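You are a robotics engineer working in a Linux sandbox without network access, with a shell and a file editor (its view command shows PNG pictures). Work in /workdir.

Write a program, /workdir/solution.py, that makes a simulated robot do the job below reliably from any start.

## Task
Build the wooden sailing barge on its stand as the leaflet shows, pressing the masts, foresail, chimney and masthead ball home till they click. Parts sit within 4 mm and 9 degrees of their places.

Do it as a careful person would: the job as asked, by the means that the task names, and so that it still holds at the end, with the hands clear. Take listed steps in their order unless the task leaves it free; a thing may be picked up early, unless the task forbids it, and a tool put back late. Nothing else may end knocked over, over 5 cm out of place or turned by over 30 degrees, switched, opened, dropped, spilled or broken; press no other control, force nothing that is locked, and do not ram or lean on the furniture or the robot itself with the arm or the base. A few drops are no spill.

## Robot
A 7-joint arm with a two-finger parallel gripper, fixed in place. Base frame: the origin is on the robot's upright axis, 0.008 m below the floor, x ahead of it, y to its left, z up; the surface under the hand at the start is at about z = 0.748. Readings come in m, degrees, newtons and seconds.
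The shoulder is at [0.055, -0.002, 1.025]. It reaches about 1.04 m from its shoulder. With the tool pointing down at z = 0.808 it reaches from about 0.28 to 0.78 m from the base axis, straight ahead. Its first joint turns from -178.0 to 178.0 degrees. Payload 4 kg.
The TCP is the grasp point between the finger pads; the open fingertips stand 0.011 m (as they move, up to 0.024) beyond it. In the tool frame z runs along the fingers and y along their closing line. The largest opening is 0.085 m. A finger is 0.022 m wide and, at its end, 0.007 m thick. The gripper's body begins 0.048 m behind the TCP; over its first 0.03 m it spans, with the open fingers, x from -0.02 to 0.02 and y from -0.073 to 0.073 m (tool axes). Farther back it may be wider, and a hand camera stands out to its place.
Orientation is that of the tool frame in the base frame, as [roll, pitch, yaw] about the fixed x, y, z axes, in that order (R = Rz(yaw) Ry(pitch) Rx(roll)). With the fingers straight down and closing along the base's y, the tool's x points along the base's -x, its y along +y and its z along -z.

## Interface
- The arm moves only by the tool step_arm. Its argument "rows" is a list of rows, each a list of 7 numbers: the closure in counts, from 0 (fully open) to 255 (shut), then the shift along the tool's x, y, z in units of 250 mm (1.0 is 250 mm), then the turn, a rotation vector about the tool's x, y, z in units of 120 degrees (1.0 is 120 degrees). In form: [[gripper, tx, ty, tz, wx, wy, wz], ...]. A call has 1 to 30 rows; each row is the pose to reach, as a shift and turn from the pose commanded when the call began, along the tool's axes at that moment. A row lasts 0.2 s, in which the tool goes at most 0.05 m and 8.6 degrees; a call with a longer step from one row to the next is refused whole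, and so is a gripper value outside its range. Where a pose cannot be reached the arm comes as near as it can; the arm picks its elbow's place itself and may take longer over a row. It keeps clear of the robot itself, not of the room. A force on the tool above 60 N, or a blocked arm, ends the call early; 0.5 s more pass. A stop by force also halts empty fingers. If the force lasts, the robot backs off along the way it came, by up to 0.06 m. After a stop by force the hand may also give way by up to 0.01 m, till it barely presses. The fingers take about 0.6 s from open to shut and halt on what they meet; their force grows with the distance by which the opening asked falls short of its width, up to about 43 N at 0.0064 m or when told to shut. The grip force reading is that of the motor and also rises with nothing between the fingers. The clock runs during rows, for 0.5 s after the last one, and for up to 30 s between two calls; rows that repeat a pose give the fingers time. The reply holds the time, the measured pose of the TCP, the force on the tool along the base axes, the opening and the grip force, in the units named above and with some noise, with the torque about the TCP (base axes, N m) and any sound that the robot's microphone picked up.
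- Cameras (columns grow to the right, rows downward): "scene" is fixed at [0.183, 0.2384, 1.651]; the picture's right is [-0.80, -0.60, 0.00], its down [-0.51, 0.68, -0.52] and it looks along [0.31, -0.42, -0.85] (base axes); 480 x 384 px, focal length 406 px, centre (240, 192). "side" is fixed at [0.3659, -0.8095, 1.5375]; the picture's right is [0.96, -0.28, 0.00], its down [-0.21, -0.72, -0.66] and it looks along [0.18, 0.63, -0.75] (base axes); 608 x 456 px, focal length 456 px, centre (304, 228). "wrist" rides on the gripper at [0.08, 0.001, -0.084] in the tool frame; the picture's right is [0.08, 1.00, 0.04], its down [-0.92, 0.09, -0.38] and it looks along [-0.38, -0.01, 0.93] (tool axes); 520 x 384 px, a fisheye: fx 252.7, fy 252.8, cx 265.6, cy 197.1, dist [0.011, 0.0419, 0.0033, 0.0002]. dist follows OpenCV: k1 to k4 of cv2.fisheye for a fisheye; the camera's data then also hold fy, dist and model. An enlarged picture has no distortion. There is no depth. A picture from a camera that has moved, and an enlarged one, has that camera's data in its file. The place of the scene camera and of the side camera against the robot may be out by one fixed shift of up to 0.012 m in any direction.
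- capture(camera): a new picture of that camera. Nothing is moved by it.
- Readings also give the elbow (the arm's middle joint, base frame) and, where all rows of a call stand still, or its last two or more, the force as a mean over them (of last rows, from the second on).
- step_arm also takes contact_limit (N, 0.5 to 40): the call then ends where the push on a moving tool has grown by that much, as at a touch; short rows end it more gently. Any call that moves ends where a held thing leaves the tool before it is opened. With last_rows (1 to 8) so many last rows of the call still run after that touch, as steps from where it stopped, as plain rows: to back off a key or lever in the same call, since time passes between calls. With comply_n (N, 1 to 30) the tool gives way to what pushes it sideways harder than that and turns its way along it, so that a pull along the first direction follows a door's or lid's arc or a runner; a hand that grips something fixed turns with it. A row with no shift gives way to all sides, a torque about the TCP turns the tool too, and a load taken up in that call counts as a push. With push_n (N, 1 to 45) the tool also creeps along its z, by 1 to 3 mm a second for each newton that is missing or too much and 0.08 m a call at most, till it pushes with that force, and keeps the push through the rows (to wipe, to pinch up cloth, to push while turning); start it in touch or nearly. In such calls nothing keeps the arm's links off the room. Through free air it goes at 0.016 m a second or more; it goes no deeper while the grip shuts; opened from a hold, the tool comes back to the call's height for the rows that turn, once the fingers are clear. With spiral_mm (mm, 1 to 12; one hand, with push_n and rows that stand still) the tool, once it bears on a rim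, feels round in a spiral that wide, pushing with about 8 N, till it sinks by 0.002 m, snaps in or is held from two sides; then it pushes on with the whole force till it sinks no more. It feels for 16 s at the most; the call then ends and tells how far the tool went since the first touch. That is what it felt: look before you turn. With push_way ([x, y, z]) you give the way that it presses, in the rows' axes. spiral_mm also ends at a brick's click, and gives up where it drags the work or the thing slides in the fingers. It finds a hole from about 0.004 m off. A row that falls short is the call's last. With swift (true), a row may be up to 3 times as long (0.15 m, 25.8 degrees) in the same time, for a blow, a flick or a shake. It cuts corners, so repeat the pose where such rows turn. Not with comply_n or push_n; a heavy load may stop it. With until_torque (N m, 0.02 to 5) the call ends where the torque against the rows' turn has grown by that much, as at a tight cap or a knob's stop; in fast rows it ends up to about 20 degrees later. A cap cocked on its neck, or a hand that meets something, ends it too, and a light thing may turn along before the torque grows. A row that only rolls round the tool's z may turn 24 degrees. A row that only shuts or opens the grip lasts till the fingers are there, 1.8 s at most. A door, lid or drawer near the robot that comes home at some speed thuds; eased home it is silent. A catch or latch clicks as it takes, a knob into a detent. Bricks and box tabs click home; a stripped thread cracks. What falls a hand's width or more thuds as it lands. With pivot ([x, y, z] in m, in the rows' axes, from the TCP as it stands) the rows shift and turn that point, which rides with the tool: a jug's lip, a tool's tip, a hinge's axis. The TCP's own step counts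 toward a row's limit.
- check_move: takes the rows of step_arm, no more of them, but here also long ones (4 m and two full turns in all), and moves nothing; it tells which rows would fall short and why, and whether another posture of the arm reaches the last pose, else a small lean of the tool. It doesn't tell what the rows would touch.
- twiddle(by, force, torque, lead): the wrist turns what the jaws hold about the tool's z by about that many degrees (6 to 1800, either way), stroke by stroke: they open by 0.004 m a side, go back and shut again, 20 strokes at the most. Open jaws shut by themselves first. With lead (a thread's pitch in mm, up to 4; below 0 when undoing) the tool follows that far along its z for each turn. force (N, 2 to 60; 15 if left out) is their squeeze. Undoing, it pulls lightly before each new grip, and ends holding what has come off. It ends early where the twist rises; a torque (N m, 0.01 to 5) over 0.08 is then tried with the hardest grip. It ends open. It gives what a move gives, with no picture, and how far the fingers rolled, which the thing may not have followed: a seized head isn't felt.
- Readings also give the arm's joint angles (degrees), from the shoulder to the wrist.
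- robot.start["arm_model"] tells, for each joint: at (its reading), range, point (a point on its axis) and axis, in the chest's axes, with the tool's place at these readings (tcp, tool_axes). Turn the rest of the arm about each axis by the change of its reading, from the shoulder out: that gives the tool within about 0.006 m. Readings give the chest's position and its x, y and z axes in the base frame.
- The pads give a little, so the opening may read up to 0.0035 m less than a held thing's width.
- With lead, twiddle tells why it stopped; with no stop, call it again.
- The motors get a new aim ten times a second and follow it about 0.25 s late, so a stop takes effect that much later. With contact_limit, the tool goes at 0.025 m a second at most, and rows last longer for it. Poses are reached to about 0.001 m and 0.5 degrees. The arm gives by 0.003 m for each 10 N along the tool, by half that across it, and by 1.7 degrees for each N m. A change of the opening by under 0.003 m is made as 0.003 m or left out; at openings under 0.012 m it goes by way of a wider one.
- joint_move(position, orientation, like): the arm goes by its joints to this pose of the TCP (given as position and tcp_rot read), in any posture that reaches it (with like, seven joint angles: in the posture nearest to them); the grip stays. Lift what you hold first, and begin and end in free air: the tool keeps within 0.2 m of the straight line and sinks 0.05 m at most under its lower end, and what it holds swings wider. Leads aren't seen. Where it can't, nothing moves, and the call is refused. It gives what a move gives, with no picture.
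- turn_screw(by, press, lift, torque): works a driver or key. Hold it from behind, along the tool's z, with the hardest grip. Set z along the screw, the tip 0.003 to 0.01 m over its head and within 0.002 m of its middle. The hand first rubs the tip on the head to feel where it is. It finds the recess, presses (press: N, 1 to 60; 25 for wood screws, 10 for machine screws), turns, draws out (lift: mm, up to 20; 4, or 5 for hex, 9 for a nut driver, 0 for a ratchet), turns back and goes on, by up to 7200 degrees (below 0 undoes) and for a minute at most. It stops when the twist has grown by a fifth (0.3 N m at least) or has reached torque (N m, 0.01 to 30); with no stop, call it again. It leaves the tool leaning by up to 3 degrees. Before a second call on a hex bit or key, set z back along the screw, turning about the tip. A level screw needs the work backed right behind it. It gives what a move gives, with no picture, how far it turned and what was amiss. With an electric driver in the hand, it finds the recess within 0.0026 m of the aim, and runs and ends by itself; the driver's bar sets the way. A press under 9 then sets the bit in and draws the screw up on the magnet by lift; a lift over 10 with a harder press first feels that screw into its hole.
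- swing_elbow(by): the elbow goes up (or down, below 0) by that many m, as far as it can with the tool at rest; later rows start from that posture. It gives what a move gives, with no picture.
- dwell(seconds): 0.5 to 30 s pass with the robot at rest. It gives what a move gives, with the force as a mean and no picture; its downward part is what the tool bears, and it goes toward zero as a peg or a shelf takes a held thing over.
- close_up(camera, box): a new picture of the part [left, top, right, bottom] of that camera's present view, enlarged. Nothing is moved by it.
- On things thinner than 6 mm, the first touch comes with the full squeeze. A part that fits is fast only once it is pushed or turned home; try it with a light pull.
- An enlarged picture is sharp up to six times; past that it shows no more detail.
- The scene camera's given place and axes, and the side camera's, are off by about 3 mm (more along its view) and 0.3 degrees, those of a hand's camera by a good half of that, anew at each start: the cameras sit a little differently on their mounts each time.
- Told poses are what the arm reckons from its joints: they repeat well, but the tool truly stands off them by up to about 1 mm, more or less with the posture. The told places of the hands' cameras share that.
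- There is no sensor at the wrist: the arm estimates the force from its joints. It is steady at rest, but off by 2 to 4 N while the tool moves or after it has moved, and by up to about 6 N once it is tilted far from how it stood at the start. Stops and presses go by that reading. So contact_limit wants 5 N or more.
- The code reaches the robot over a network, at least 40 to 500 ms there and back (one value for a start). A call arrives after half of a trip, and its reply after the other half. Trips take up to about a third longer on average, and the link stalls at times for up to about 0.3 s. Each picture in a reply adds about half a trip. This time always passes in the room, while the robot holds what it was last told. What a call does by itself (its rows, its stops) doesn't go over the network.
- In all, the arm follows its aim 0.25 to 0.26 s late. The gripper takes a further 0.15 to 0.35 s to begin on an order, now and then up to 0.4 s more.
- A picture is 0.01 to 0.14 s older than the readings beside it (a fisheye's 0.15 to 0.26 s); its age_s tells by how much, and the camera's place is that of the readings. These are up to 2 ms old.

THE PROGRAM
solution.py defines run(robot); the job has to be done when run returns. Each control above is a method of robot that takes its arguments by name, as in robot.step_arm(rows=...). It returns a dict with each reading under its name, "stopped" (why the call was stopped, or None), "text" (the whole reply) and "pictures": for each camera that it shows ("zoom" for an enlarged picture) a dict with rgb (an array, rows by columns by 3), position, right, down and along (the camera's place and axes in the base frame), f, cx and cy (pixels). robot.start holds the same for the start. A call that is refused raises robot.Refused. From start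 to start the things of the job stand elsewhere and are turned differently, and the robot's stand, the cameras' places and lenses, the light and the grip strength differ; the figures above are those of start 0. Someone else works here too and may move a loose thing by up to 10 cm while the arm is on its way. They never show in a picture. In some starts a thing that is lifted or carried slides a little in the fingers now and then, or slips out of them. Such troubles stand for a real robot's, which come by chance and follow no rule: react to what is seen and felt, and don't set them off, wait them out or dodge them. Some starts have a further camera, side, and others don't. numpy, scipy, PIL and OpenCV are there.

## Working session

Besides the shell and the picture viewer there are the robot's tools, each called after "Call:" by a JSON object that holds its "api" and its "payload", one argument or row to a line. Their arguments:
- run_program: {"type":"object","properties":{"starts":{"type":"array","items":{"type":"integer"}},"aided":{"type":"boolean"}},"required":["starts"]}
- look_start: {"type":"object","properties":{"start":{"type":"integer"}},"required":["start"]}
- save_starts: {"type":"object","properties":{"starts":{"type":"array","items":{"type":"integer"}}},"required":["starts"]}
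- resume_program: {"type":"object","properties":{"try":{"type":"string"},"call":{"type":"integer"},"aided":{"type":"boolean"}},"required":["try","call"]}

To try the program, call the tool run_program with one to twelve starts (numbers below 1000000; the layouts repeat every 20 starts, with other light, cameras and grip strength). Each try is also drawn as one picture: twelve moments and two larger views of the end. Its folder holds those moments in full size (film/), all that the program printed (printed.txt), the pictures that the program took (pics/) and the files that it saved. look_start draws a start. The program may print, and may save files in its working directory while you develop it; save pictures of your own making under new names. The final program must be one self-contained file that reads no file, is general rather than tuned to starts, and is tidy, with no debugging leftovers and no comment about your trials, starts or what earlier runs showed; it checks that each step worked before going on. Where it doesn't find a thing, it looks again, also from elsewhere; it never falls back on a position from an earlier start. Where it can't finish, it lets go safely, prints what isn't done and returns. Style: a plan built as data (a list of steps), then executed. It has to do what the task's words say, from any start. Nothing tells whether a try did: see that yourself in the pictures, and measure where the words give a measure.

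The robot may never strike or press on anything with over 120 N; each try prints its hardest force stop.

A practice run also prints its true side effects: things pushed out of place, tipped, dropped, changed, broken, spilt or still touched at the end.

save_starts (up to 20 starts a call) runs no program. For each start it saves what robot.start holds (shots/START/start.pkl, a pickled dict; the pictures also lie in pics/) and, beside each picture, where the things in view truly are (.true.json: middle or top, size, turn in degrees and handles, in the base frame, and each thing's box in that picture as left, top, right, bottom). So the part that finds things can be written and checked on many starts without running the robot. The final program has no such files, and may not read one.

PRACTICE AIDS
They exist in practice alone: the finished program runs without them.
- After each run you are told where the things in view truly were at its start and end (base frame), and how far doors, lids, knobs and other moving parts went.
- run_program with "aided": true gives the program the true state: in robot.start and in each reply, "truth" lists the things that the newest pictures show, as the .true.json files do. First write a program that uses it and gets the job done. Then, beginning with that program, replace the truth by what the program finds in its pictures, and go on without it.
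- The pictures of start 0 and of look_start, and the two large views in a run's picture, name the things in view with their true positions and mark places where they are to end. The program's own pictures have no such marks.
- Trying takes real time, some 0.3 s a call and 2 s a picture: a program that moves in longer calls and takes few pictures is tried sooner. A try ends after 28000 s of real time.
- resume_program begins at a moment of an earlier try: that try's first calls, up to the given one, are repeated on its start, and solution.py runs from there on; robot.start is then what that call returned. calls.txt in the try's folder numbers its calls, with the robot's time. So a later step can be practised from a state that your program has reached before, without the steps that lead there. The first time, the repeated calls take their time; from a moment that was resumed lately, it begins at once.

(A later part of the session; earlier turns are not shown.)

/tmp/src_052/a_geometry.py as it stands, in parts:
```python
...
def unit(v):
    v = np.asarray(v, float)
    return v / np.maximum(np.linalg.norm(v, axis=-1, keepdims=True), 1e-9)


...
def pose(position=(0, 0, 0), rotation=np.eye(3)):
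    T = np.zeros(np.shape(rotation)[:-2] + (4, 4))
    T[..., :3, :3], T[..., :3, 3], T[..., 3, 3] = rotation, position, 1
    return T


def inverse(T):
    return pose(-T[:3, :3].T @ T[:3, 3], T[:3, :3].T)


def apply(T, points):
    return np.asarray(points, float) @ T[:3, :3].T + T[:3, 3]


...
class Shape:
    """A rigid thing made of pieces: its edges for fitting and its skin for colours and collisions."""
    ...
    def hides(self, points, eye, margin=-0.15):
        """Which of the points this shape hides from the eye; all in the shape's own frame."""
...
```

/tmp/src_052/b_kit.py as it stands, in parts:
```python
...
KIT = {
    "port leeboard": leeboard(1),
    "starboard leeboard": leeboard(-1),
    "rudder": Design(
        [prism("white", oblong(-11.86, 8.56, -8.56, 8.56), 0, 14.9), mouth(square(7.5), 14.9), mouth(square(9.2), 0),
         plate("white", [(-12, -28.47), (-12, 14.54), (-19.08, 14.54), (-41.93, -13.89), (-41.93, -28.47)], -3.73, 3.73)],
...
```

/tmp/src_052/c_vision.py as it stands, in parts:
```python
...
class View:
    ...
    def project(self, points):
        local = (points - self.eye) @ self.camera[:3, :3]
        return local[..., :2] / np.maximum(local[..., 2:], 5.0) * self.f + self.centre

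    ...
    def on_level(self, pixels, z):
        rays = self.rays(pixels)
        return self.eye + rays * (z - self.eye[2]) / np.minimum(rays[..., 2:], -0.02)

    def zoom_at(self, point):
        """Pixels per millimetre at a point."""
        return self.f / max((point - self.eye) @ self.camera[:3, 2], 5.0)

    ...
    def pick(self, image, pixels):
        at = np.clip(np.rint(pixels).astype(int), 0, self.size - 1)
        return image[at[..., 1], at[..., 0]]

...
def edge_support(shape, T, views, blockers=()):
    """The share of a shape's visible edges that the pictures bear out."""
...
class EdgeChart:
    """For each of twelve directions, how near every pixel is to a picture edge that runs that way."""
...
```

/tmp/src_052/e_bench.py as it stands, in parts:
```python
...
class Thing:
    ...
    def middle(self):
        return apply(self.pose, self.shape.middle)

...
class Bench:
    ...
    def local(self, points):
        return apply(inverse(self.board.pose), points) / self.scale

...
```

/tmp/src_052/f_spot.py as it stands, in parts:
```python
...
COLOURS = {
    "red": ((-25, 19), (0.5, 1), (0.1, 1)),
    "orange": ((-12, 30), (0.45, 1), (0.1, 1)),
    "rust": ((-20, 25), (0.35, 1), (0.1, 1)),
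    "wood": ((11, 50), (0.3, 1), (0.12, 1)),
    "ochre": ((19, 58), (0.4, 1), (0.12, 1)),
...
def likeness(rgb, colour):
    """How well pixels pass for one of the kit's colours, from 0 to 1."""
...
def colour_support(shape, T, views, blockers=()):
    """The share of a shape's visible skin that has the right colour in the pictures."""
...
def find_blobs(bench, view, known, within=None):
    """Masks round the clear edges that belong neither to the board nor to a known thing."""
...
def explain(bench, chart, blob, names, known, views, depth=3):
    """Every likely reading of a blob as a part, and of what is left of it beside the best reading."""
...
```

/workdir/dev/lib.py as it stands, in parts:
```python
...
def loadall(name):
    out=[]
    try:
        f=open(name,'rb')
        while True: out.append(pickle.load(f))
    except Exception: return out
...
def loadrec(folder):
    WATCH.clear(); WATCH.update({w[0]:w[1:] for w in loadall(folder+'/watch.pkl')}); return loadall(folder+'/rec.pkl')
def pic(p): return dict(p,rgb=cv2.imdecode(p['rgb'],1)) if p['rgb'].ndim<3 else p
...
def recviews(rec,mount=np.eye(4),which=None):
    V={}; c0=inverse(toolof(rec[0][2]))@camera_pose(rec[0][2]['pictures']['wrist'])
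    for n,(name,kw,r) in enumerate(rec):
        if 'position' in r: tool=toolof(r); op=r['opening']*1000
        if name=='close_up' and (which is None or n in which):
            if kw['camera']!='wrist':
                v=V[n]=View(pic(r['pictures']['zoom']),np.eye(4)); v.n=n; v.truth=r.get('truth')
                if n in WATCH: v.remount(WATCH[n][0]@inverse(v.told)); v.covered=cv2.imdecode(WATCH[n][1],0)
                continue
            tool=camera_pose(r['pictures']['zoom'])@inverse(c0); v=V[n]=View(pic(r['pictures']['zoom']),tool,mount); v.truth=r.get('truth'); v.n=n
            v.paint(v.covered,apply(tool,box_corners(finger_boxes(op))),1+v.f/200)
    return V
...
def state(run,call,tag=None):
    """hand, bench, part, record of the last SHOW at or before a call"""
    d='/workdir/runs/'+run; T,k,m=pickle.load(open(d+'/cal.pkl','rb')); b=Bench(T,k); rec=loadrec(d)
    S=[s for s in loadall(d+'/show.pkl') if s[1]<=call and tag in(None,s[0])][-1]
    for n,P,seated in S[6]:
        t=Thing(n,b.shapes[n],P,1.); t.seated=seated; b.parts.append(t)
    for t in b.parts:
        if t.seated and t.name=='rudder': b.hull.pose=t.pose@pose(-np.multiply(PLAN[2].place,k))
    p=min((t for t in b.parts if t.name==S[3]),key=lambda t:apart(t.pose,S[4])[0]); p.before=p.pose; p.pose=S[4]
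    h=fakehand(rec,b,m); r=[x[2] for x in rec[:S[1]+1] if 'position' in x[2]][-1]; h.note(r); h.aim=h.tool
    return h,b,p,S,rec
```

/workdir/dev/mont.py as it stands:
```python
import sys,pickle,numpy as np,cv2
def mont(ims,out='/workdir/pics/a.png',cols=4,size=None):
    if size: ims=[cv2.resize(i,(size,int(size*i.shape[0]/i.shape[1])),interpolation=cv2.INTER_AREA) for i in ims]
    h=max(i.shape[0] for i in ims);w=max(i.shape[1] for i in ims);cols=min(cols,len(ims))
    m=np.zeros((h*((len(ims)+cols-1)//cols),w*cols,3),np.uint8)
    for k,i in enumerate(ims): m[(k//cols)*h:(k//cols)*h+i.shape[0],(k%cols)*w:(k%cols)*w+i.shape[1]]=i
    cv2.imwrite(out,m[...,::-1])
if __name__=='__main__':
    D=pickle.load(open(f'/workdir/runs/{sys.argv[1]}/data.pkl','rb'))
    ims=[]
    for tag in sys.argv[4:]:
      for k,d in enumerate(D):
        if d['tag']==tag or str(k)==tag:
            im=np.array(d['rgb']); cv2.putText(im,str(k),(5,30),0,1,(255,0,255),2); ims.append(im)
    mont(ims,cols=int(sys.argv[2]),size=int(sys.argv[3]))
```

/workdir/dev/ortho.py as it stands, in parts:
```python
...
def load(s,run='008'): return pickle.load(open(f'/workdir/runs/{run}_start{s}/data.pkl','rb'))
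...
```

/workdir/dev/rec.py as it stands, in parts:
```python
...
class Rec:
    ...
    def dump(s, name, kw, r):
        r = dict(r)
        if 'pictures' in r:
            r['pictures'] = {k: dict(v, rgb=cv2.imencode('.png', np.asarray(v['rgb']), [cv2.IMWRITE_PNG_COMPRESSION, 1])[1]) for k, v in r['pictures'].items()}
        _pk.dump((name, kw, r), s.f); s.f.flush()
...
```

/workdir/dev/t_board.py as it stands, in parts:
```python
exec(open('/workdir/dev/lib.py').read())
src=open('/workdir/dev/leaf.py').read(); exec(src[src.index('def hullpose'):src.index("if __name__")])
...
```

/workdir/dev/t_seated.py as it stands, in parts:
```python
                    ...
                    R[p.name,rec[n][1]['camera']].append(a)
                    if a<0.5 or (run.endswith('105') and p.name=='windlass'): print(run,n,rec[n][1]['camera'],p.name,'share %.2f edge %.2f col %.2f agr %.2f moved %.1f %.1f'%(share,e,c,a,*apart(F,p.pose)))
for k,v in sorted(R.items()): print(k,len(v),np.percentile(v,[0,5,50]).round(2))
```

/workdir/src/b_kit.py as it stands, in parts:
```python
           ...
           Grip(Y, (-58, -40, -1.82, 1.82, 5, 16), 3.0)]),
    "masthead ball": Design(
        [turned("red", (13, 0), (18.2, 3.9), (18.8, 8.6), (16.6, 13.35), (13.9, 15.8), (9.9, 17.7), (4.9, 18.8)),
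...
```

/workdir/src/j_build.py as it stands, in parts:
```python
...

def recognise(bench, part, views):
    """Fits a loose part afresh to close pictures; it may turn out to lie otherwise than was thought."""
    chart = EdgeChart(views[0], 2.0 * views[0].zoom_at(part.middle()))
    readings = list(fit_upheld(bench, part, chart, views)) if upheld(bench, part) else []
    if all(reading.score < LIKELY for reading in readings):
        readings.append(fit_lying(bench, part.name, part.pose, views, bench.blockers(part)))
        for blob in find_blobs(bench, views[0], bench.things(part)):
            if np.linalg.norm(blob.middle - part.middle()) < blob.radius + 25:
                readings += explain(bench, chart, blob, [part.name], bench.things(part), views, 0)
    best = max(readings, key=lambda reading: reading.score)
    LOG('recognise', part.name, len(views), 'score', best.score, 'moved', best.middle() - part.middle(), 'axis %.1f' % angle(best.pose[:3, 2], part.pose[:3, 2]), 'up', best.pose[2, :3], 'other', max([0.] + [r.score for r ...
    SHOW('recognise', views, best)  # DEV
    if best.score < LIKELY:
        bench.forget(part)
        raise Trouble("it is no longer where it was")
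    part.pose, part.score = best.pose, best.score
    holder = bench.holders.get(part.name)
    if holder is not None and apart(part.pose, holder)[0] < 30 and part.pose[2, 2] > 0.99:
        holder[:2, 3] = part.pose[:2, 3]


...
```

View /workdir/pics/a.png

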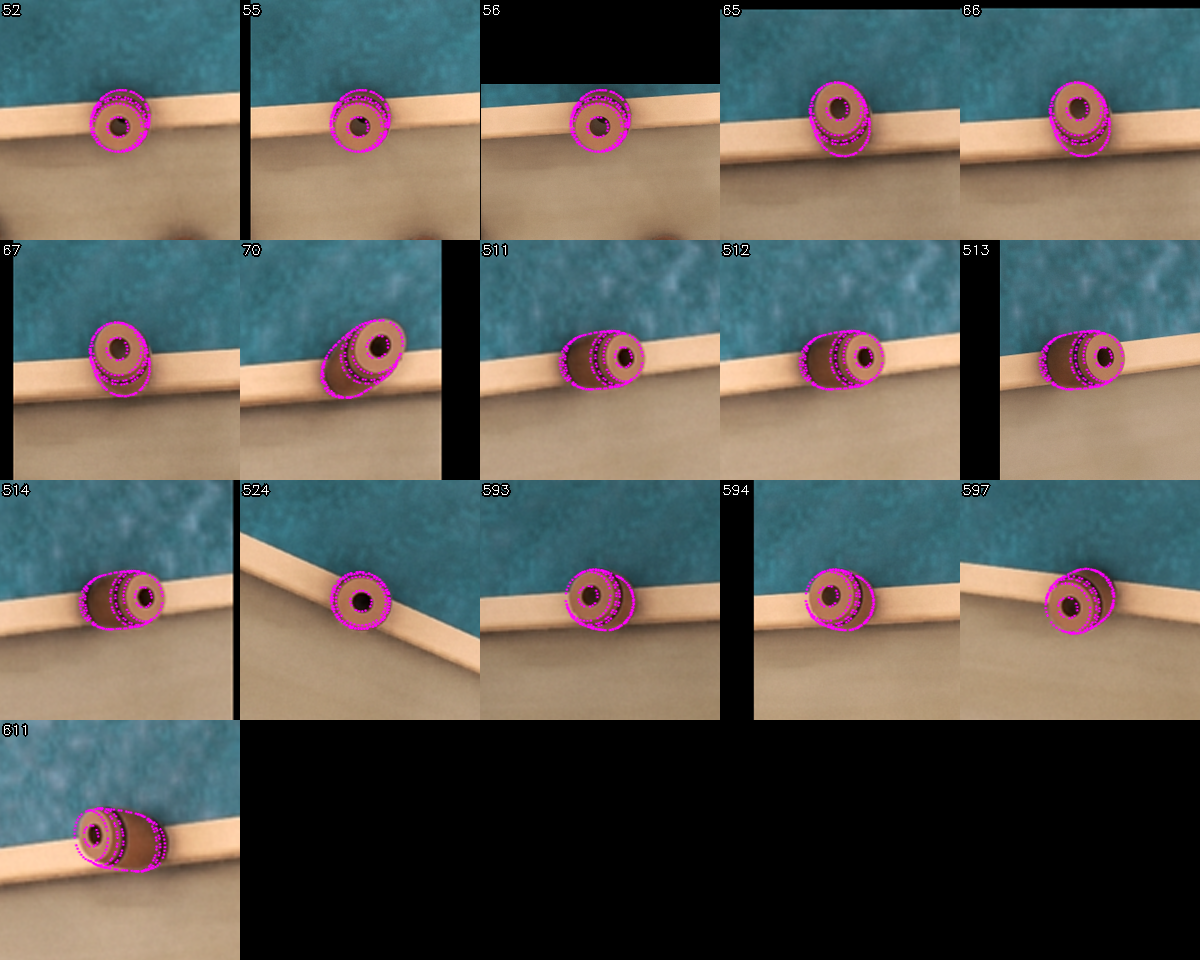

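```bash
cd /workdir && cat > /tmp/t195b.py <<'E'
exec(open('/workdir/dev/lib.py').read())
h,b,p,S,rec=state('053_start195',520)
V=recviews(rec,h.mount,range(24,75))
known=[b.hull,b.board]; readings=[]
for n,v in V.items():
    if rec[n-1][0]!='close_up': continue
    chart=EdgeChart(v,2*v.zoom_at(v.on_level(v.size/2,b.water)))
    for bl in find_blobs(b,v,known):
        if bl.radius>80: continue
        R=explain(b,chart,bl,['barrel','masthead ball'],known,[v])
        for nm in ('barrel','masthead ball'):
            r=[x for x in R if x.name==nm][:1]
            for x in r:
                px=v.pick(v.smooth,v.project(apply(x.pose,x.shape.skin[x.shape.normals@x.pose[2,:3]>0.5])))
                hsv=cv2.cvtColor(np.float32(px)[None]/255,cv2.COLOR_RGB2HSV)[0]; hsv[:,0]=(hsv[:,0]+60)%360-60
                if x.score>.55: print(n,nm,'%.2f'%x.score,b.local(x.middle()).round(),'edge %.2f col %.2f'%(edge_support(x.shape,x.pose,[v]),colour_support(x.shape,x.pose,[v])),np.median(hsv,0))
E
python3 /tmp/t195b.py; sed -n 330,666p src/j_build.py
```

```text
44 masthead ball 0.81 [ -89. -192.  -40.] edge 0.81 col 0.98 [-0.17  0.76  0.76]
44 barrel 0.69 [   4. -236.  -46.] edge 0.75 col 0.91 [21.37  0.49  0.68]
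44 masthead ball 0.78 [   7. -239.  -47.] edge 0.84 col 0.80 [21.4   0.49  0.69]
44 barrel 0.66 [-124. -246.  -47.] edge 0.66 col 0.85 [20.36  0.56  0.62]
44 masthead ball 0.79 [-125. -249.  -49.] edge 0.79 col 0.87 [19.96  0.55  0.63]
46 barrel 0.85 [   5. -237.  -47.] edge 0.85 col 0.88 [21.39  0.5   0.68]
46 masthead ball 0.69 [   8. -239.  -49.] edge 0.69 col 0.77 [21.36  0.5   0.69]
47 masthead ball 0.73 [   4. -236.  -50.] edge 0.73 col 0.85 [20.63  0.54  0.49]
48 masthead ball 0.84 [ -89. -192.  -40.] edge 0.84 col 0.98 [-0.11  0.76  0.81]
48 barrel 0.89 [-124. -246.  -47.] edge 0.89 col 0.87 [20.52  0.55  0.69]
48 masthead ball 0.82 [-124. -249.  -47.] edge 0.89 col 0.83 [20.51  0.55  0.7 ]
49 barrel 0.94 [   5. -237.  -47.] edge 0.94 col 0.88 [21.87  0.49  0.77]
49 masthead ball 0.69 [   5. -237.  -47.] edge 0.75 col 0.83 [20.87  0.51  0.57]
50 barrel 0.85 [   5. -237.  -47.] edge 0.85 col 0.87 [21.61  0.5   0.71]
50 masthead ball 0.69 [   8. -239.  -48.] edge 0.75 col 0.76 [21.58  0.5   0.72]
50 barrel 0.86 [  80. -250.  -47.] edge 0.86 col 0.95 [21.65  0.5   0.71]
50 masthead ball 0.65 [  84. -253.  -49.] edge 0.65 col 0.78 [21.52  0.5   0.72]
55 barrel 0.82 [  63. -194.  -38.] edge 0.82 col 0.88 [21.01  0.53  0.7 ]
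55 masthead ball 0.90 [  62. -195.  -39.] edge 0.92 col 0.80 [21.    0.53  0.7 ]
55 barrel 0.76 [  79. -250.  -47.] edge 0.76 col 0.86 [21.06  0.53  0.71]
55 masthead ball 0.80 [  79. -252.  -47.] edge 0.86 col 0.83 [21.04  0.53  0.71]
56 barrel 0.89 [  63. -194.  -38.] edge 0.89 col 0.92 [21.29  0.53  0.69]
56 masthead ball 0.86 [  62. -196.  -40.] edge 0.86 col 0.70 [21.4   0.53  0.7 ]
56 barrel 0.81 [  79. -250.  -47.] edge 0.81 col 0.88 [21.15  0.53  0.69]
56 masthead ball 0.73 [  79. -252.  -47.] edge 0.80 col 0.82 [21.24  0.54  0.69]
57 barrel 0.84 [   5. -236.  -47.] edge 0.84 col 0.84 [20.7   0.54  0.65]
57 masthead ball 0.61 [   5. -236.  -49.] edge 0.61 col 0.85 [20.06  0.55  0.58]
57 barrel 0.84 [  79. -250.  -47.] edge 0.84 col 0.88 [21.2   0.54  0.67]
57 masthead ball 0.76 [  79. -253.  -47.] edge 0.84 col 0.81 [21.2   0.54  0.68]
66 barrel 0.69 [   5. -236.  -46.] edge 0.75 col 0.86 [20.71  0.53  0.66]
66 masthead ball 0.85 [   3. -234.  -49.] edge 0.85 col 0.83 [20.78  0.52  0.67]
66 barrel 0.71 [  79. -250.  -47.] edge 0.71 col 0.91 [20.92  0.51  0.68]
66 masthead ball 0.86 [  79. -249.  -49.] edge 0.86 col 0.80 [20.86  0.51  0.69]
67 barrel 0.74 [  79. -249.  -46.] edge 0.80 col 0.91 [20.67  0.51  0.68]
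67 masthead ball 0.77 [  80. -248.  -49.] edge 0.77 col 0.79 [20.79  0.51  0.68]
70 barrel 0.65 [   3. -237.  -46.] edge 0.71 col 0.87 [21.38  0.48  0.72]
70 masthead ball 0.81 [   7. -234.  -49.] edge 0.82 col 0.70 [21.23  0.47  0.72]
70 barrel 0.62 [  78. -251.  -46.] edge 0.68 col 0.90 [20.92  0.47  0.72]
70 masthead ball 0.76 [  83. -248.  -48.] edge 0.83 col 0.70 [21.47  0.46  0.72]
70 barrel 0.68 [-124. -245.  -46.] edge 0.74 col 0.91 [19.93  0.52  0.66]
70 masthead ball 0.80 [-125. -245.  -49.] edge 0.80 col 0.90 [19.78  0.52  0.67]
def put_down(hand, move, by_touch=False):
    tool = move.goal @ inverse(hand.hold)
    hand.travel(shifted(tool, (LIFT + HOVER) * Z))
    if hand.held.name in HOLDERS and move.goal[2, 2] > 0.99 and not by_touch:
        check_hold(hand, hand.zoom(hand.held.middle(), 70))
        hand.travel(shifted(move.goal, (LIFT + HOVER) * Z) @ inverse(hand.hold))
        if not insert(hand, move.goal, True, shortfall(hand.bench, hand.held.name, move.goal)):
            raise Trouble("it does not go into its holder")
    else:
        hand.touch_down(shifted(tool, -2 * Z), 3.5)
    roomy = hand.bench.room(hand.tool, finger_boxes(move.release + 24), hand.bench.obstacles()) > 1.5
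    let_go(hand, move.release + 24 * (roomy and hand.held.name not in HOLDERS))


def free_hand(hand):
    """Puts down whatever is still held: in its holder, on a face that it can rest on, as it hangs, or else right below."""
    part = hand.held
    if not part:
        return
    for stops, by_touch in ((stopovers(hand, part), False), (lying_poses(hand, part, [part.pose[:3, :3]]), True)):
        move = hand.held and cheapest([Reach(hand, part, np.concatenate([alike(part.name, T) for T in stops]))])
        if move:
            with contextlib.suppress(Trouble):
                put_down(hand, move, by_touch)
    if hand.held:
        hand.touch_down(shifted(hand.aim, -hand.bench.height(part.cloud()).min() * Z), 3.5)
        let_go(hand, hand.width + 12)


# ---------------------------------------------------------------- seating

PRESSES = (11, 15, 20, 25, 31, 38, 45, 45, 45)


def track_boat(hand, step, view):
    """Shifts the boat to where a picture shows a step's host; tells whether it does show near its last place."""
    bench = hand.bench
    host, place, axes = bench.host(step), np.multiply(step.place, bench.scale), bench.hull.pose[:3, :3]
    prior = trust((2, 1, 0.03), (0.03, 0.03, 0.15) if host is bench.hull else 0.5, axes)
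    blockers = bench.blockers(host, bench.board)
    fits = []
    for slide in (0, -2.5, 2.5):
        T = fit_pose(host.shape, shifted(host.pose, slide * axes[:, 0]), [view], prior, (2.0, 1.2, 0.6), host.pose, place,
                     2000, blockers)
        fits.append((edge_support(host.shape, T, [view], blockers) - 0.03 * abs(slide), T))
    support, T = max(fits, key=lambda fit: fit[0])
    shift = (apply(T, place) - apply(host.pose, place)) * (X + Y)
    LOG('host', host.name, np.array([f[0] for f in fits]), shift, 'boat', bench.local(bench.hull.pose[:3, 3] + shift))  # DEV
    if support < 0.55:
        return False
    for thing in bench.boat():
        thing.pose = shifted(thing.pose, shift)
    return True


def line_up(hand, step, variant):
    """Brings the held part just over its seat, by sight; before one that clicks, those that it shuts in are checked."""
    bench, part = hand.bench, hand.held
    above = pose((0, 0, KIT[step.part].lead * bench.scale + HOVER)) @ variant

    def picture():
        return hand.zoom(part.pose[:3, 3] - HOVER * Z, np.clip(part.shape.radius + 15, 38, 58))

    def in_order():
        views = [hand.zoom(part.pose[:3, 3], 150)] if step.clicks else []
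        return not any(is_amiss(bench, other, views) for other in bench.boat()[1:] if apart(other.pose, part.pose)[0] < 120)

    for looked_round in (False, True):
        hand.travel(shifted(bench.seat(step) @ above, 2 * HOVER * Z) @ inverse(hand.hold))
        view = picture()
        if (track_boat(hand, step, view) and in_order()) or looked_round:
            break
        look_over(hand)
        if bench.due()[0] is not step:
            raise Trouble("an earlier part has left its seat")
    for _ in range(4):
        check_hold(hand, view)
        LOG('line_up', part.pose[:3, 3] - (bench.seat(step) @ above)[:3, 3], apart(bench.seat(step) @ above, part.pose)[1])  # DEV
        if max(apart(bench.seat(step) @ above, part.pose)) < 1.5:
            return
        hand.move(bench.seat(step) @ above @ inverse(hand.hold), contact_limit=8)
        view = picture()
        track_boat(hand, step, view)


def is_near(T, seat, step):
    """Whether a pose is as near a step's seat as the play of the peg allows, or as a part stands before its click."""
    shift, swing = apart(T, seat)
    return shift < 2.5 + 3 * step.clicks and swing < 8


def sits(hand, part, step, variant):
    """Whether a part shows on its seat; in doubt it is looked at from a second side."""
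    bench, shape = hand.bench, part.shape
    half = min(shape.radius + 25, 85)
    views = [hand.zoom(part.middle(), half)]
    while True:
        if not track_boat(hand, step, views[-1]) and len(views) == 1:
            find_boat_again(hand)
        seat, blockers = bench.seat(step) @ variant, bench.blockers(part)
        prior = trust((0.3, 0.3, 3) if len(views) == 1 else 3, 3)
        starts = [seat, part.pose, shifted(seat, 5 * Z)] + [seat @ pose(rotation=turn(Z, yaw)) for yaw in (-6, -3, 3, 6)]
        fits = [fit_pose(shape, T, views, prior, (1.2, 0.8) if T is seat else (3, 1.5, 0.8), seat, np.zeros(3), blockers=blockers)
                for T in starts]
        part.pose = max(fits, key=lambda T: agreement(shape, T, views, blockers) - apart(T, seat)[0] / 100)
        part.score = agreement(shape, part.pose, views, blockers)
        LOG('inspect', part.name, len(views), part.score, (inverse(seat) @ part.pose)[:3, 3], turn_vector((inverse(seat) @ part.pose)[:3, :3]))  # DEV
        SHOW('inspect', views[::-1], part)  # DEV
        if part.score > LIKELY and is_near(part.pose, seat, step):
            return True
        if len(views) > 1:
            return False
        aslant = np.sign((views[0].eye - part.middle()) @ bench.hull.pose[:3, 0]) * 0.4
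        views.append(hand.look(part.middle(), half, 150 + half, bench.hull.pose[:3, :3] @ (aslant, 0.9, -1)))


def grip_in_place(hand, part):
    """Shuts the fingers on a part that is on the boat, by preference on its axis; returns the move."""
    reach = Reach(hand, part, alike(part.name, part.pose), grasps_of(part.name, hand.bench.scale))
    reach.costs += np.linalg.norm((reach.tools[..., :2, :] @ (0, 0, fingertip(0) - 6, 1) - part.pose[:2, 3]), axis=-1) / 5
    move = cheapest([reach])
    if move is None:
        raise Trouble("there is no room to grasp it")
    LOG('regrip', part.name, move.cost, hand.polar(move.start @ move.grasp).round(), 'tip', apply(move.grasp, (0, 0, fingertip(move.width))).round())  # DEV
    hand.travel(move.start @ move.grasp @ pose((0, 0, -STANDOFF)))
    close_on(hand, move)
    return move


def square_up(hand, part):
    with contextlib.suppress(Trouble):
        let_go(hand, grip_in_place(hand, part).opening)


def touch_top(hand, part):
    """Sets the shut fingertips on the top of a part that is on the boat; returns the tool's height with the part home."""
    move = cheapest([Reach(hand, part, part.pose[None], pushes_of(part.shape))])
    if move is None:
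        raise Trouble("there is no room for the fingers over it")
    point_at(hand, move)
    hand.touch_down(shifted(hand.aim, -3.5 * Z), 8.0)
    return (move.start @ move.grasp)[2, 3] - PUSH_GAP


def press_top(hand, part, foot=None):
    hand.press(PRESSES, touch_top(hand, part) - 4, foot)
    hand.move(shifted(hand.aim, 4 * HOVER * Z), 8)


def rock_top(hand, part):
    press_top(hand, part, part.pose)


def rock_in_grip(hand, part):
    move = grip_in_place(hand, part)
    hand.press(PRESSES, hand.tool[2, 3] - 9, part.pose)
    let_go(hand, move.opening)


def press_briefly(hand, part):
    """Beyond the stand's ends a steady push tips the boat: short pushes, each a little deeper, are over before it does."""
    touch_top(hand, part)
    top = hand.tool
    for depth in (8, 10, 12, 14, 16, 18, 20, 22):
        hand.move(shifted(top, 4 * HOVER * Z))
        hand.follow([shifted(top, height * Z) for height in (-depth, -8, 0, 4 * HOVER)])
        LOG('inspect brief', depth, hand.clicked, hand.stopped)  # DEV
        if hand.clicked or hand.stopped:
            break
    hand.move(shifted(top, 4 * HOVER * Z))


def make_fast(hand, part, step, variant):
    """Checks that a part sits on its seat; presses it in one way after another till it clicks, or squares it if askew."""
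    overhangs = abs(step.place[0]) > STAND
    ways = [press_top] + ([press_briefly] * overhangs + [rock_in_grip, rock_top]) * 2 if step.clicks else [square_up]
    while True:
        if not sits(hand, part, step, variant) and not hand.clicked:
            raise Trouble("it did not stay on its seat")
        seen, part.pose = part.middle(), hand.bench.seat(step) @ variant
        askew = bool(ways) and np.linalg.norm(seen - part.middle()) > 3
        if hand.clicked or not (step.clicks or askew):
            return
        if not ways:
            raise Trouble("it does not click home")
        ways.pop(0)(hand, part)
        hand.set_fingers(FULL_OPENING)


def straighten(hand, mast, step):
    """Pressing can shift the boat on the board: takes it by a mast that is home, and shifts it back."""
    bench = hand.bench

    def astray():
        return (mast.pose[:3, 3] - bench.at(step.place)) * (X + Y)

    for _ in range(2):
        LOG('astray', astray())  # DEV
        if np.linalg.norm(astray()) < 2.5:
            return
        move = grip_in_place(hand, mast)
        hand.move(shifted(hand.aim, -astray()), 1.5, contact_limit=15)
        let_go(hand, move.opening)
        hand.set_fingers(FULL_OPENING)
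        find_boat_again(hand)


# ---------------------------------------------------------------- working through the plan

def in_the_way(later, part, step):
    """Whether a loose part lies where the growing boat would cover it or shut it in."""
    bench = later.bench
    x, y, _ = bench.local(part.cloud()).T
    if upheld(bench, part) or y.max() < -130:
        return False
    if ((x > -225) & (x < 185) & (y > -62)).any():
        return True
    try:
        return plan_move(later, part, bench.seat(step))[0].cost > 8
    except Trouble:
        return True


def set_aside(hand, step):
    """Takes a step's part out of the boat's way, if it lies there."""
    later = foreseeing(hand, step)
    part = next((part for part in hand.bench.loose(step.part) if in_the_way(later, part, step)), None)
    if part:
        take(hand, part, hand.bench.seat(step), later)
        put_down(hand, plan_move(hand, part, hand.bench.seat(step), later=later)[0])
    return True


def bring_to_seat(hand, part, step):
    """Puts a part on its seat and tells which way round, or else puts it down for a new grasp and returns None."""
    bench = hand.bench
    take(hand, part, bench.seat(step))
    for feel in (False, False, True):
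        move, final = plan_move(hand, part, bench.seat(step))
        if not final:
            return put_down(hand, move)
        offset = inverse(bench.seat(step)) @ move.goal
        variant = pose(rotation=offset[:3, :3])
        line_up(hand, step, variant)
        if insert(hand, bench.seat(step) @ offset, feel, offset[2, 3]):
            break
    else:
        raise Trouble("it does not go onto its seat")
    if step.clicks and not hand.clicked:
        on_axis = np.linalg.norm((hand.pinch() - part.pose[:3, 3])[:2]) < 10
        hand.press(PRESSES if on_axis else PRESSES[:1], (bench.seat(step) @ variant @ inverse(hand.hold))[2, 3] - 3)
    let_go(hand, move.release)
    hand.set_fingers(FULL_OPENING)
    return variant


def fit_part(hand, step):
    """One go at a step; tells whether the part is seated. One that has dropped right onto its seat is left there."""
    bench, part = hand.bench, locate(hand, step)
    variant = next((way for way in alike(part.name, np.eye(4)) if is_near(part.pose, bench.seat(step) @ way, step)), None)
    if variant is None:
        variant = bring_to_seat(hand, part, step)
    else:
        hand.look(part.middle(), 60, 150 + part.shape.radius, bench.hull.pose[:3, :3] @ (0.3, 0.4, -1))
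    if variant is None:
        return False
    make_fast(hand, part, step, variant)
    part.pose, part.seated_by, hand.clicked = bench.seat(step) @ variant, step, False
    with contextlib.suppress(Trouble, hand.robot.Refused):
        if part.name in HOLDERS:
            straighten(hand, part, step)
        if step.clicks:
            look_over(hand)
    return True


def carry_out(hand, action, step):
    """Repeats an action till it has worked or an earlier step is due again; looks afresh when it keeps failing."""
    failures, surveyed, due = 0, 0, hand.bench.due()
    for _ in range(24):
        try:
            free_hand(hand)
            if failures >= surveyed + 3:
                find_boat_again(hand)
                survey(hand)
                surveyed = failures
            if hand.bench.due() != due or action(hand, step):
                return
        except Lost:
            raise
        except (Trouble, hand.robot.Refused) as trouble:
            LOG('TROUBLE', step.part, trouble); print('TROUBLE', step.part, trouble)  # DEV
            failures += 1
            if failures > 11:
                raise Lost(trouble) from trouble
    raise Lost("no grasp leads to its seat")


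def get_ready(hand, patience=2):
    """Finds the hull and the parts, starting over if that goes wrong."""
    try:
        find_hull(hand)
        measure_scene_camera(hand)
        DEVINIT(hand)  # DEV
        survey(hand)
    except (Trouble, hand.robot.Refused):
        if not patience or not hand.bench:
            raise
        hand.unwind()
        get_ready(hand, patience - 1)


def build(hand):
    get_ready(hand)
    for step in PLAN:
        with contextlib.suppress(Lost):
            carry_out(hand, set_aside, step)
    for _ in range(2 * len(PLAN)):
        if not hand.bench.due():
            return
        LOG('STEP', hand.bench.due()[0].part)  # DEV
        carry_out(hand, fit_part, hand.bench.due()[0])
    raise Lost("parts keep leaving their seats")


def run(robot):
    hand = Hand(robot)
    try:
        build(hand)
        print("The barge is built.")
    except (Trouble, robot.Refused) as trouble:
        left = [step.part for step in (hand.bench.due() if hand.bench else PLAN)]
        print("Stopped: %s. Not done: %s." % (trouble, ", ".join(left)))
    if hand.bench:
        with contextlib.suppress(Trouble, robot.Refused):
            free_hand(hand)
            hand.travel(hand.rest())
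```

```bash
cd /workdir && grep -n -E '"red"|"rust"|"orange"|barrel|ball' src/b_kit.py | cut -c1-220; ls dev; sed -n 1,60p dev/rec.py | cut -c1-220
```

```text
90:    "barrel": Design(
111:         plate("rust", [(-4.8, 44.9), (-4.8, 121), (-84.3, 128.6), (-107.2, 42.9)], -1.84, 1.84)],
115:         plate("rust", [(-3.85, 37.9), (-3.85, 87.3), (-44.1, 102.6), (-57.5, 35.9)], -1.84, 1.84)],
124:    "masthead ball": Design(
125:        [turned("red", (13, 0), (18.2, 3.9), (18.8, 8.6), (16.6, 13.35), (13.9, 15.8), (9.9, 17.7), (4.9, 18.8)),
138:    Step("barrel", "long hatch cover", (-33.9, 0, 15), False),
139:    Step("barrel", "long hatch cover", (-11.3, 0, 15), False),
140:    Step("barrel", "long hatch cover", (11.3, 0, 15), False),
141:    Step("barrel", "long hatch cover", (33.9, 0, 15), False),
148:    Step("masthead ball", "main mast", (0, 0, 164), True),
cal.pkl
clicks.py
collect_base.py
colours.py
ed.py
exp.sh
fit_ball.py
fit_ball2.py
fit_barrel.py
fit_hull.py
fit_parts.py
fit_stand.py
holds.py
inject.py
layouts.pkl
leaf.py
lg.sh
lib.py
mk_layouts.py
mont.py
ortho.py
p_press.py
par_barrel.json
par_board.json
par_buoy.json
par_cabin.json
par_chimney.json
par_fore.json
par_hull.json
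par_lee.json
par_longh.json
par_mainm.json
par_rudder.json
par_shorth.json
par_smallm.json
par_topsail.json
par_windlass.json
pl.sh
pm.py
poses.pkl
poses_all.pkl
prof.py
rec.py
replay.py
rests.py
resume.py
show.py
sim.py
simmast.py
slips.py
stat.py
sub.py
t_board.py
t_hold.py
t_plan.py
t_seated.py
t_spot.py
t_un.py
t_v.py
why.py
x_first.py
x_survey.py


# ---------------------------------------------------------------- DEV: recorder
import pickle as _pk, time as _time, traceback as _tb
_LOG = []
def LOG(*a):
    if not _LOG: _LOG.append(open('log.txt', 'w'))
    with np.printoptions(precision=2, suppress=True, linewidth=200):
        print(*[('%.2f' % x if isinstance(x, (float, np.floating)) else x) for x in a], file=_LOG[0], flush=True)
_TN = {'port leeboard': 'leeboard', 'starboard leeboard': 'leeboard', 'barrel': 'toy barrel', 'chimney': 'stove chimney'}
_DEV = {}
def TRUTH(p):
    t = _DEV.get('truth') or []
    t = t['things'] if isinstance(t, dict) else t
    c = [np.array(x['centre']) * 1000 for x in t if x['name'] == _TN.get(p.name, p.name)]
    return min((p.middle() - x for x in c), key=np.linalg.norm).round(1) if c else ''
def SHOW(tag, views, p):
    b = _DEV['b'].bench
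    _pk.dump((tag, _DEV['rec'].n, [v.n for v in views], p.name, p.pose, p.score, [(q.name, q.pose, bool(q.seated_by)) for q in b.parts]), _DEV['show']); _DEV['show'].flush()
def DEVINIT(b):
    _DEV.update(b=b, show=open('show.pkl', 'wb'))
    _pk.dump((b.bench.hull.pose, b.bench.scale, b.mount), open('cal.pkl', 'wb'))
    LOG('hull', b.bench.hull.pose[:3, 3], 'scale %.4f' % b.bench.scale, 'mount', b.mount[:3, 3])
_zoom = Hand.zoom
def _z(self, *a):
    v = _zoom(self, *a); v.n = _DEV['rec'].n; return v
Hand.zoom = _z
_watch = Hand.watch
def _w(self, *a):
    v = _watch(self, *a); v.n = _DEV['rec'].n
    with open('watch.pkl', 'ab') as f: _pk.dump((v.n, v.camera, cv2.imencode('.png', v.covered)[1], self.tool @ self.taken if self.held else None), f)
    return v
Hand.watch = _w
class Rec:
    def __init__(s, robot):
        s._r = robot; s.start = robot.start; s.Refused = robot.Refused; s.n = 0; _DEV['rec'] = s
        s.f = open('rec.pkl', 'wb'); s.dump('start', {}, robot.start)
    def dump(s, name, kw, r):
        r = dict(r)
        if 'pictures' in r:
            r['pictures'] = {k: dict(v, rgb=cv2.imencode('.png', np.asarray(v['rgb']), [cv2.IMWRITE_PNG_COMPRESSION, 1])[1]) for k, v in r['pictures'].items()}
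        _pk.dump((name, kw, r), s.f); s.f.flush()
    def __getattr__(s, name):
        def call(**kw):
            try: r = getattr(s._r, name)(**kw)
            except s.Refused as e:
                LOG('REFUSED', name, e); raise
            s.n += 1; s.dump(name, kw, r)
            if r.get('truth'): _DEV['truth'] = r['truth']
            extra = [l for l in r['text'].split('\n') if l.split(':')[0] not in ('t', 'position', 'tcp_rot', 'force', 'torque', 'opening', 'gripper_force', 'joint angles', 'elbow', 'chest position', 'chest axes', "joints
            if 'position' in r: LOG('  #%d' % s.n, name, len(kw.get('rows', ())), {k: v for k, v in kw.items() if k not in ('rows', 'like', 'position', 'orientation', 'push_way')} or '', 't', r['t'], np.array(r['position
            else: LOG('  #%d' % s.n, name, kw.get('camera'))
            return r
        return call
_run = run
def run(robot):
    t = _time.time(); c = _time.process_time(); rec = Rec(robot)
    try: _run(rec)
    except Exception: print(_tb.format_exc()[-900:]); LOG(_tb.format_exc())
    print('calls', rec.n, 'real %.0f cpu %.0f' % (_time.time() - t, _time.process_time() - c))
```

```bash
cd /workdir && cat > /tmp/hues.py <<'E'
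exec(open('/workdir/dev/lib.py').read())
out=[]
for d in sorted(glob.glob('/workdir/runs/0[3-5]*')):
    if not (os.path.exists(d+'/show.pkl') and os.path.exists(d+'/rec.pkl')): continue
    try:
        T,k,m=pickle.load(open(d+'/cal.pkl','rb')); S=loadall(d+'/show.pkl')
        pick={}
        for s in S:
            if s[0]=='recognise' and s[3] in('barrel','masthead ball') and s[5]>.7: pick.setdefault(s[3],[]).append(s)
        if len(pick)<2: continue
        rec=loadrec(d); line=d[-12:]
        for nm in ('masthead ball','barrel'):
            sh=Shape(KIT[nm].pieces,k); vals=[]
            for s in pick[nm][:4]:
                v=recviews(rec,m,s[2][:1])[s[2][0]]; P=s[4]
                eye=apply(inverse(P),v.eye); i=np.flatnonzero((unit(eye-sh.skin)*sh.normals).sum(1)>.4); i=i[~sh.hides(sh.skin[i],eye)]
                px=v.pick(v.smooth,v.project(apply(P,sh.skin[i])))
                hsv=cv2.cvtColor(np.float32(px)[None]/255,cv2.COLOR_RGB2HSV)[0]; hsv[:,0]=(hsv[:,0]+60)%360-60
                vals.append(np.median(hsv,0)); out.append((d,nm,px))
            vals=np.array(vals); line+='  %s h %.0f..%.0f s %.2f'%(nm[:4],vals[:,0].min(),vals[:,0].max(),vals[:,1].mean())
        print(line,flush=True)
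    except Exception as e: print(d,repr(e)[:60])
pickle.dump(out,open('/tmp/hues.pkl','wb'))
E
timeout 570 python3 /tmp/hues.py > /tmp/hues.txt; wc -l /tmp/hues.txt; sort -k4 -n /tmp/hues.txt | awk 'NR<=6 || NR%10==0'; sort -k4 -n /tmp/hues.txt | tail -8; sed -n 88,95p src/b_kit.py | cut -c1-200
```

```text
44 /tmp/hues.txt
047_start156  mast h -9..-8 s 0.64  barr h 29..34 s 0.50
052_start188  mast h -8..-7 s 0.72  barr h 22..27 s 0.47
053_start202  mast h -8..-8 s 0.72  barr h 26..30 s 0.66
053_start189  mast h -6..-6 s 0.75  barr h 22..24 s 0.46
053_start199  mast h -5..-5 s 0.66  barr h 32..34 s 0.54
049_start168  mast h -4..-4 s 0.71  barr h 26..28 s 0.60
047_start146  mast h -2..-2 s 0.72  barr h 30..32 s 0.58
053_start192  mast h 1..1 s 0.71  barr h 24..27 s 0.56
053_start222  mast h 5..5 s 0.70  barr h 32..36 s 0.59
052_start187  mast h 11..12 s 0.89  barr h 24..26 s 0.52
053_start196  mast h 7..7 s 0.80  barr h 25..29 s 0.57
052_start193  mast h 9..9 s 0.84  barr h 28..28 s 0.63
047_start150  mast h 11..11 s 0.88  barr h 18..22 s 0.42
052_start187  mast h 11..12 s 0.89  barr h 24..26 s 0.52
053_start182  mast h 11..11 s 0.73  barr h 33..38 s 0.52
049_start148  mast h 12..12 s 0.88  barr h 23..26 s 0.47
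049_start158  mast h 12..12 s 0.82  barr h 24..28 s 0.64
053_start198  mast h 12..12 s 0.89  barr h 32..34 s 0.58
        + [porthole(8.2, x, y, 10.8) for x in (-9.58, 9.58) for y in (-24.84, 24.84)],
        2, 19.2, [Grip(axis, (-19.07, 19.07, -24.84, 24.84, 0, 20.4)) for axis in (X, Y)]),
    "barrel": Design(
        [turned("wood", (15.83, 0), (18.64, 4.6), (19.13, 11.5), (18.64, 18.4), (15.83, 23.02)),
         turned("black", (17.8, 2.9), (18.73, 4.78)), turned("black", (18.73, 18.24), (17.8, 20.12)),
         mouth(circle(8.4), 0), mouth(circle(6.8), 23.02)],
        ROUND, 13.7, [Grip(Y, (-2, 2, -9.55, 9.55, 5, 18)), Grip(Z, (-7, 7, -6, 6, 0, 23.02), 0.5)], (0, 5.5)),
    "lifebuoy": Design(
```

```bash
cd /workdir; cat > /tmp/hues2.py <<'E'
exec(open('/workdir/dev/lib.py').read())
out=pickle.load(open('/tmp/hues.pkl','rb'))
for rng in (((-25,19),(.5,1)),((-25,15),(.5,1)),((-25,15),(.58,1)),((-25,14),(.6,1)),((-25,16),(.58,1))):
    COLOURS['red']=(*rng,(.1,1))
    B=np.array([likeness(px,'red').mean() for d,n,px in out if n!='barrel']); A=np.array([likeness(px,'red').mean() for d,n,px in out if n=='barrel'])
    print(rng,'ball',np.sort(B)[:5],'barrel',np.sort(A)[::-1][[0,1,2,5,10,20]])
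print('ball as wood',np.sort([likeness(px,'wood').mean() for d,n,px in out if n!='barrel'])[::-1][[0,1,2,5,10,20]])
E
python3 /tmp/hues2.py; cat dev/t_spot.py | head -50 | cut -c1-220; cat dev/replay.py | head -50 | cut -c1-220
```

```text
((-25, 19), (0.5, 1)) ball [0.96 0.96 0.97 0.97 0.97] barrel [0.86 0.82 0.8  0.73 0.55 0.45]
((-25, 15), (0.5, 1)) ball [0.96 0.96 0.96 0.97 0.97] barrel [0.54 0.53 0.5  0.41 0.26 0.17]
((-25, 15), (0.58, 1)) ball [0.91 0.91 0.91 0.91 0.92] barrel [0.51 0.46 0.42 0.28 0.17 0.13]
((-25, 14), (0.6, 1)) ball [0.87 0.87 0.88 0.88 0.89] barrel [0.41 0.37 0.29 0.19 0.13 0.07]
((-25, 16), (0.58, 1)) ball [0.91 0.91 0.91 0.91 0.92] barrel [0.59 0.54 0.48 0.34 0.23 0.17]
ball as wood [1.   1.   1.   0.99 0.96 0.6 ]
exec(open('/workdir/dev/lib.py').read())
ims=[]
for d in sys.argv[1:]:
    T,k,m=pickle.load(open(d+'/cal.pkl','rb')); b=Bench(T,k); b.expect_masts()
    V=list(recviews(loadrec(d),m).values())[7:22]
    truth=[t for v in V for t in things(v.truth)]
    names=[s.part for s in PLAN if s.part not in HOLDERS]
    t=time.time(); F=spot_parts(b,V,names,b.parts); print(d,'time %.0f'%(time.time()-t),len(F),'table',b.table, 'missing',[n for n in set(names) if names.count(n)>[p.name for p in F].count(n)])
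    for p in F:
        print('  ',p.name,'%.2f'%p.score,versus(p,truth),'tilt %.0f'%angle(p.pose[:3,2],Z))
        v=min(showing(V,p.middle()),key=lambda v:np.linalg.norm(v.project(p.middle())-260))
        ims.append(crop(v,p.shape,p.pose,200,text='%s %.2f'%(p.name[:14],p.score)))
mont(ims,cols=8)
# replay.py run... : re-runs the first survey on its recorded pictures; prints weakest scores
exec(open('/workdir/dev/lib.py').read())
import re
def survey_views(run):
    d='/workdir/runs/'+run; T,k,m=pickle.load(open(d+'/cal.pkl','rb')); L=open(d+'/log.txt').read()
    a=int(re.findall(r'#(\d+)',L[:L.index('\nhull ')])[-1])+1; e=int(re.findall(r'#(\d+)',L[:L.index('\nsearch ')])[-1])
    f=open(d+'/rec.pkl','rb'); rec=[pickle.load(f) for _ in range(e+1)]
    V=recviews(rec,m,range(a,e+1)); groups=[]
    for n,v in V.items():
        if rec[n-1][0]!='close_up': groups.append([v])
        elif abs(v.f-groups[-1][0].f)<3 and len(groups[-1])==1: groups[-1]=[v]
        else: groups[-1].append(v)
    b=Bench(T,k); b.expect_masts(); return b,groups
def replay(run):
    bench,groups=survey_views(run); names,known=bench.missing(),bench.things(); readings,views,found=[],[],[]
    for wide,*zooms in groups:
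        for blob in find_blobs(bench,wide,known+[p for p in found if p.score>SURE]):
            if not zooms: continue
            view=min(zooms,key=lambda v:np.linalg.norm(v.project(blob.middle)-v.size/2))
            if np.linalg.norm(view.project(blob.middle)-view.size/2)>150: continue
            chart=EdgeChart(view,2.0*view.zoom_at(blob.middle))
            for close in find_blobs(bench,view,known):
                if np.linalg.norm(close.middle-blob.middle)<max(blob.radius,close.radius):
                    readings+=explain(bench,chart,close,sorted(set(names)),known,[view]+views)
        views.append(wide); found=choose_readings(readings,names)
        if sum(p.score>SURE for p in found)==len(names): break
    return bench,found,readings,names
if __name__=='__main__':
  for run in sys.argv[1:]:
    t=time.time(); b,found,readings,names=replay(run)
    false=[r for r in readings if all(overlap(r,p)<0.2 for p in found)]; w=max(false,key=lambda r:r.score) if false else None
    print(run,'%ds'%(time.time()-t),len(found),'of',len(names),*['%s %.2f %s %d;'%(p.name[:9],p.score,b.local(p.middle()).round(),angle(p.pose[:3,2],Z)) for p in found[-2:]],'| false',w and ('%s %.2f %s'%(w.name[:9],w.sc
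```

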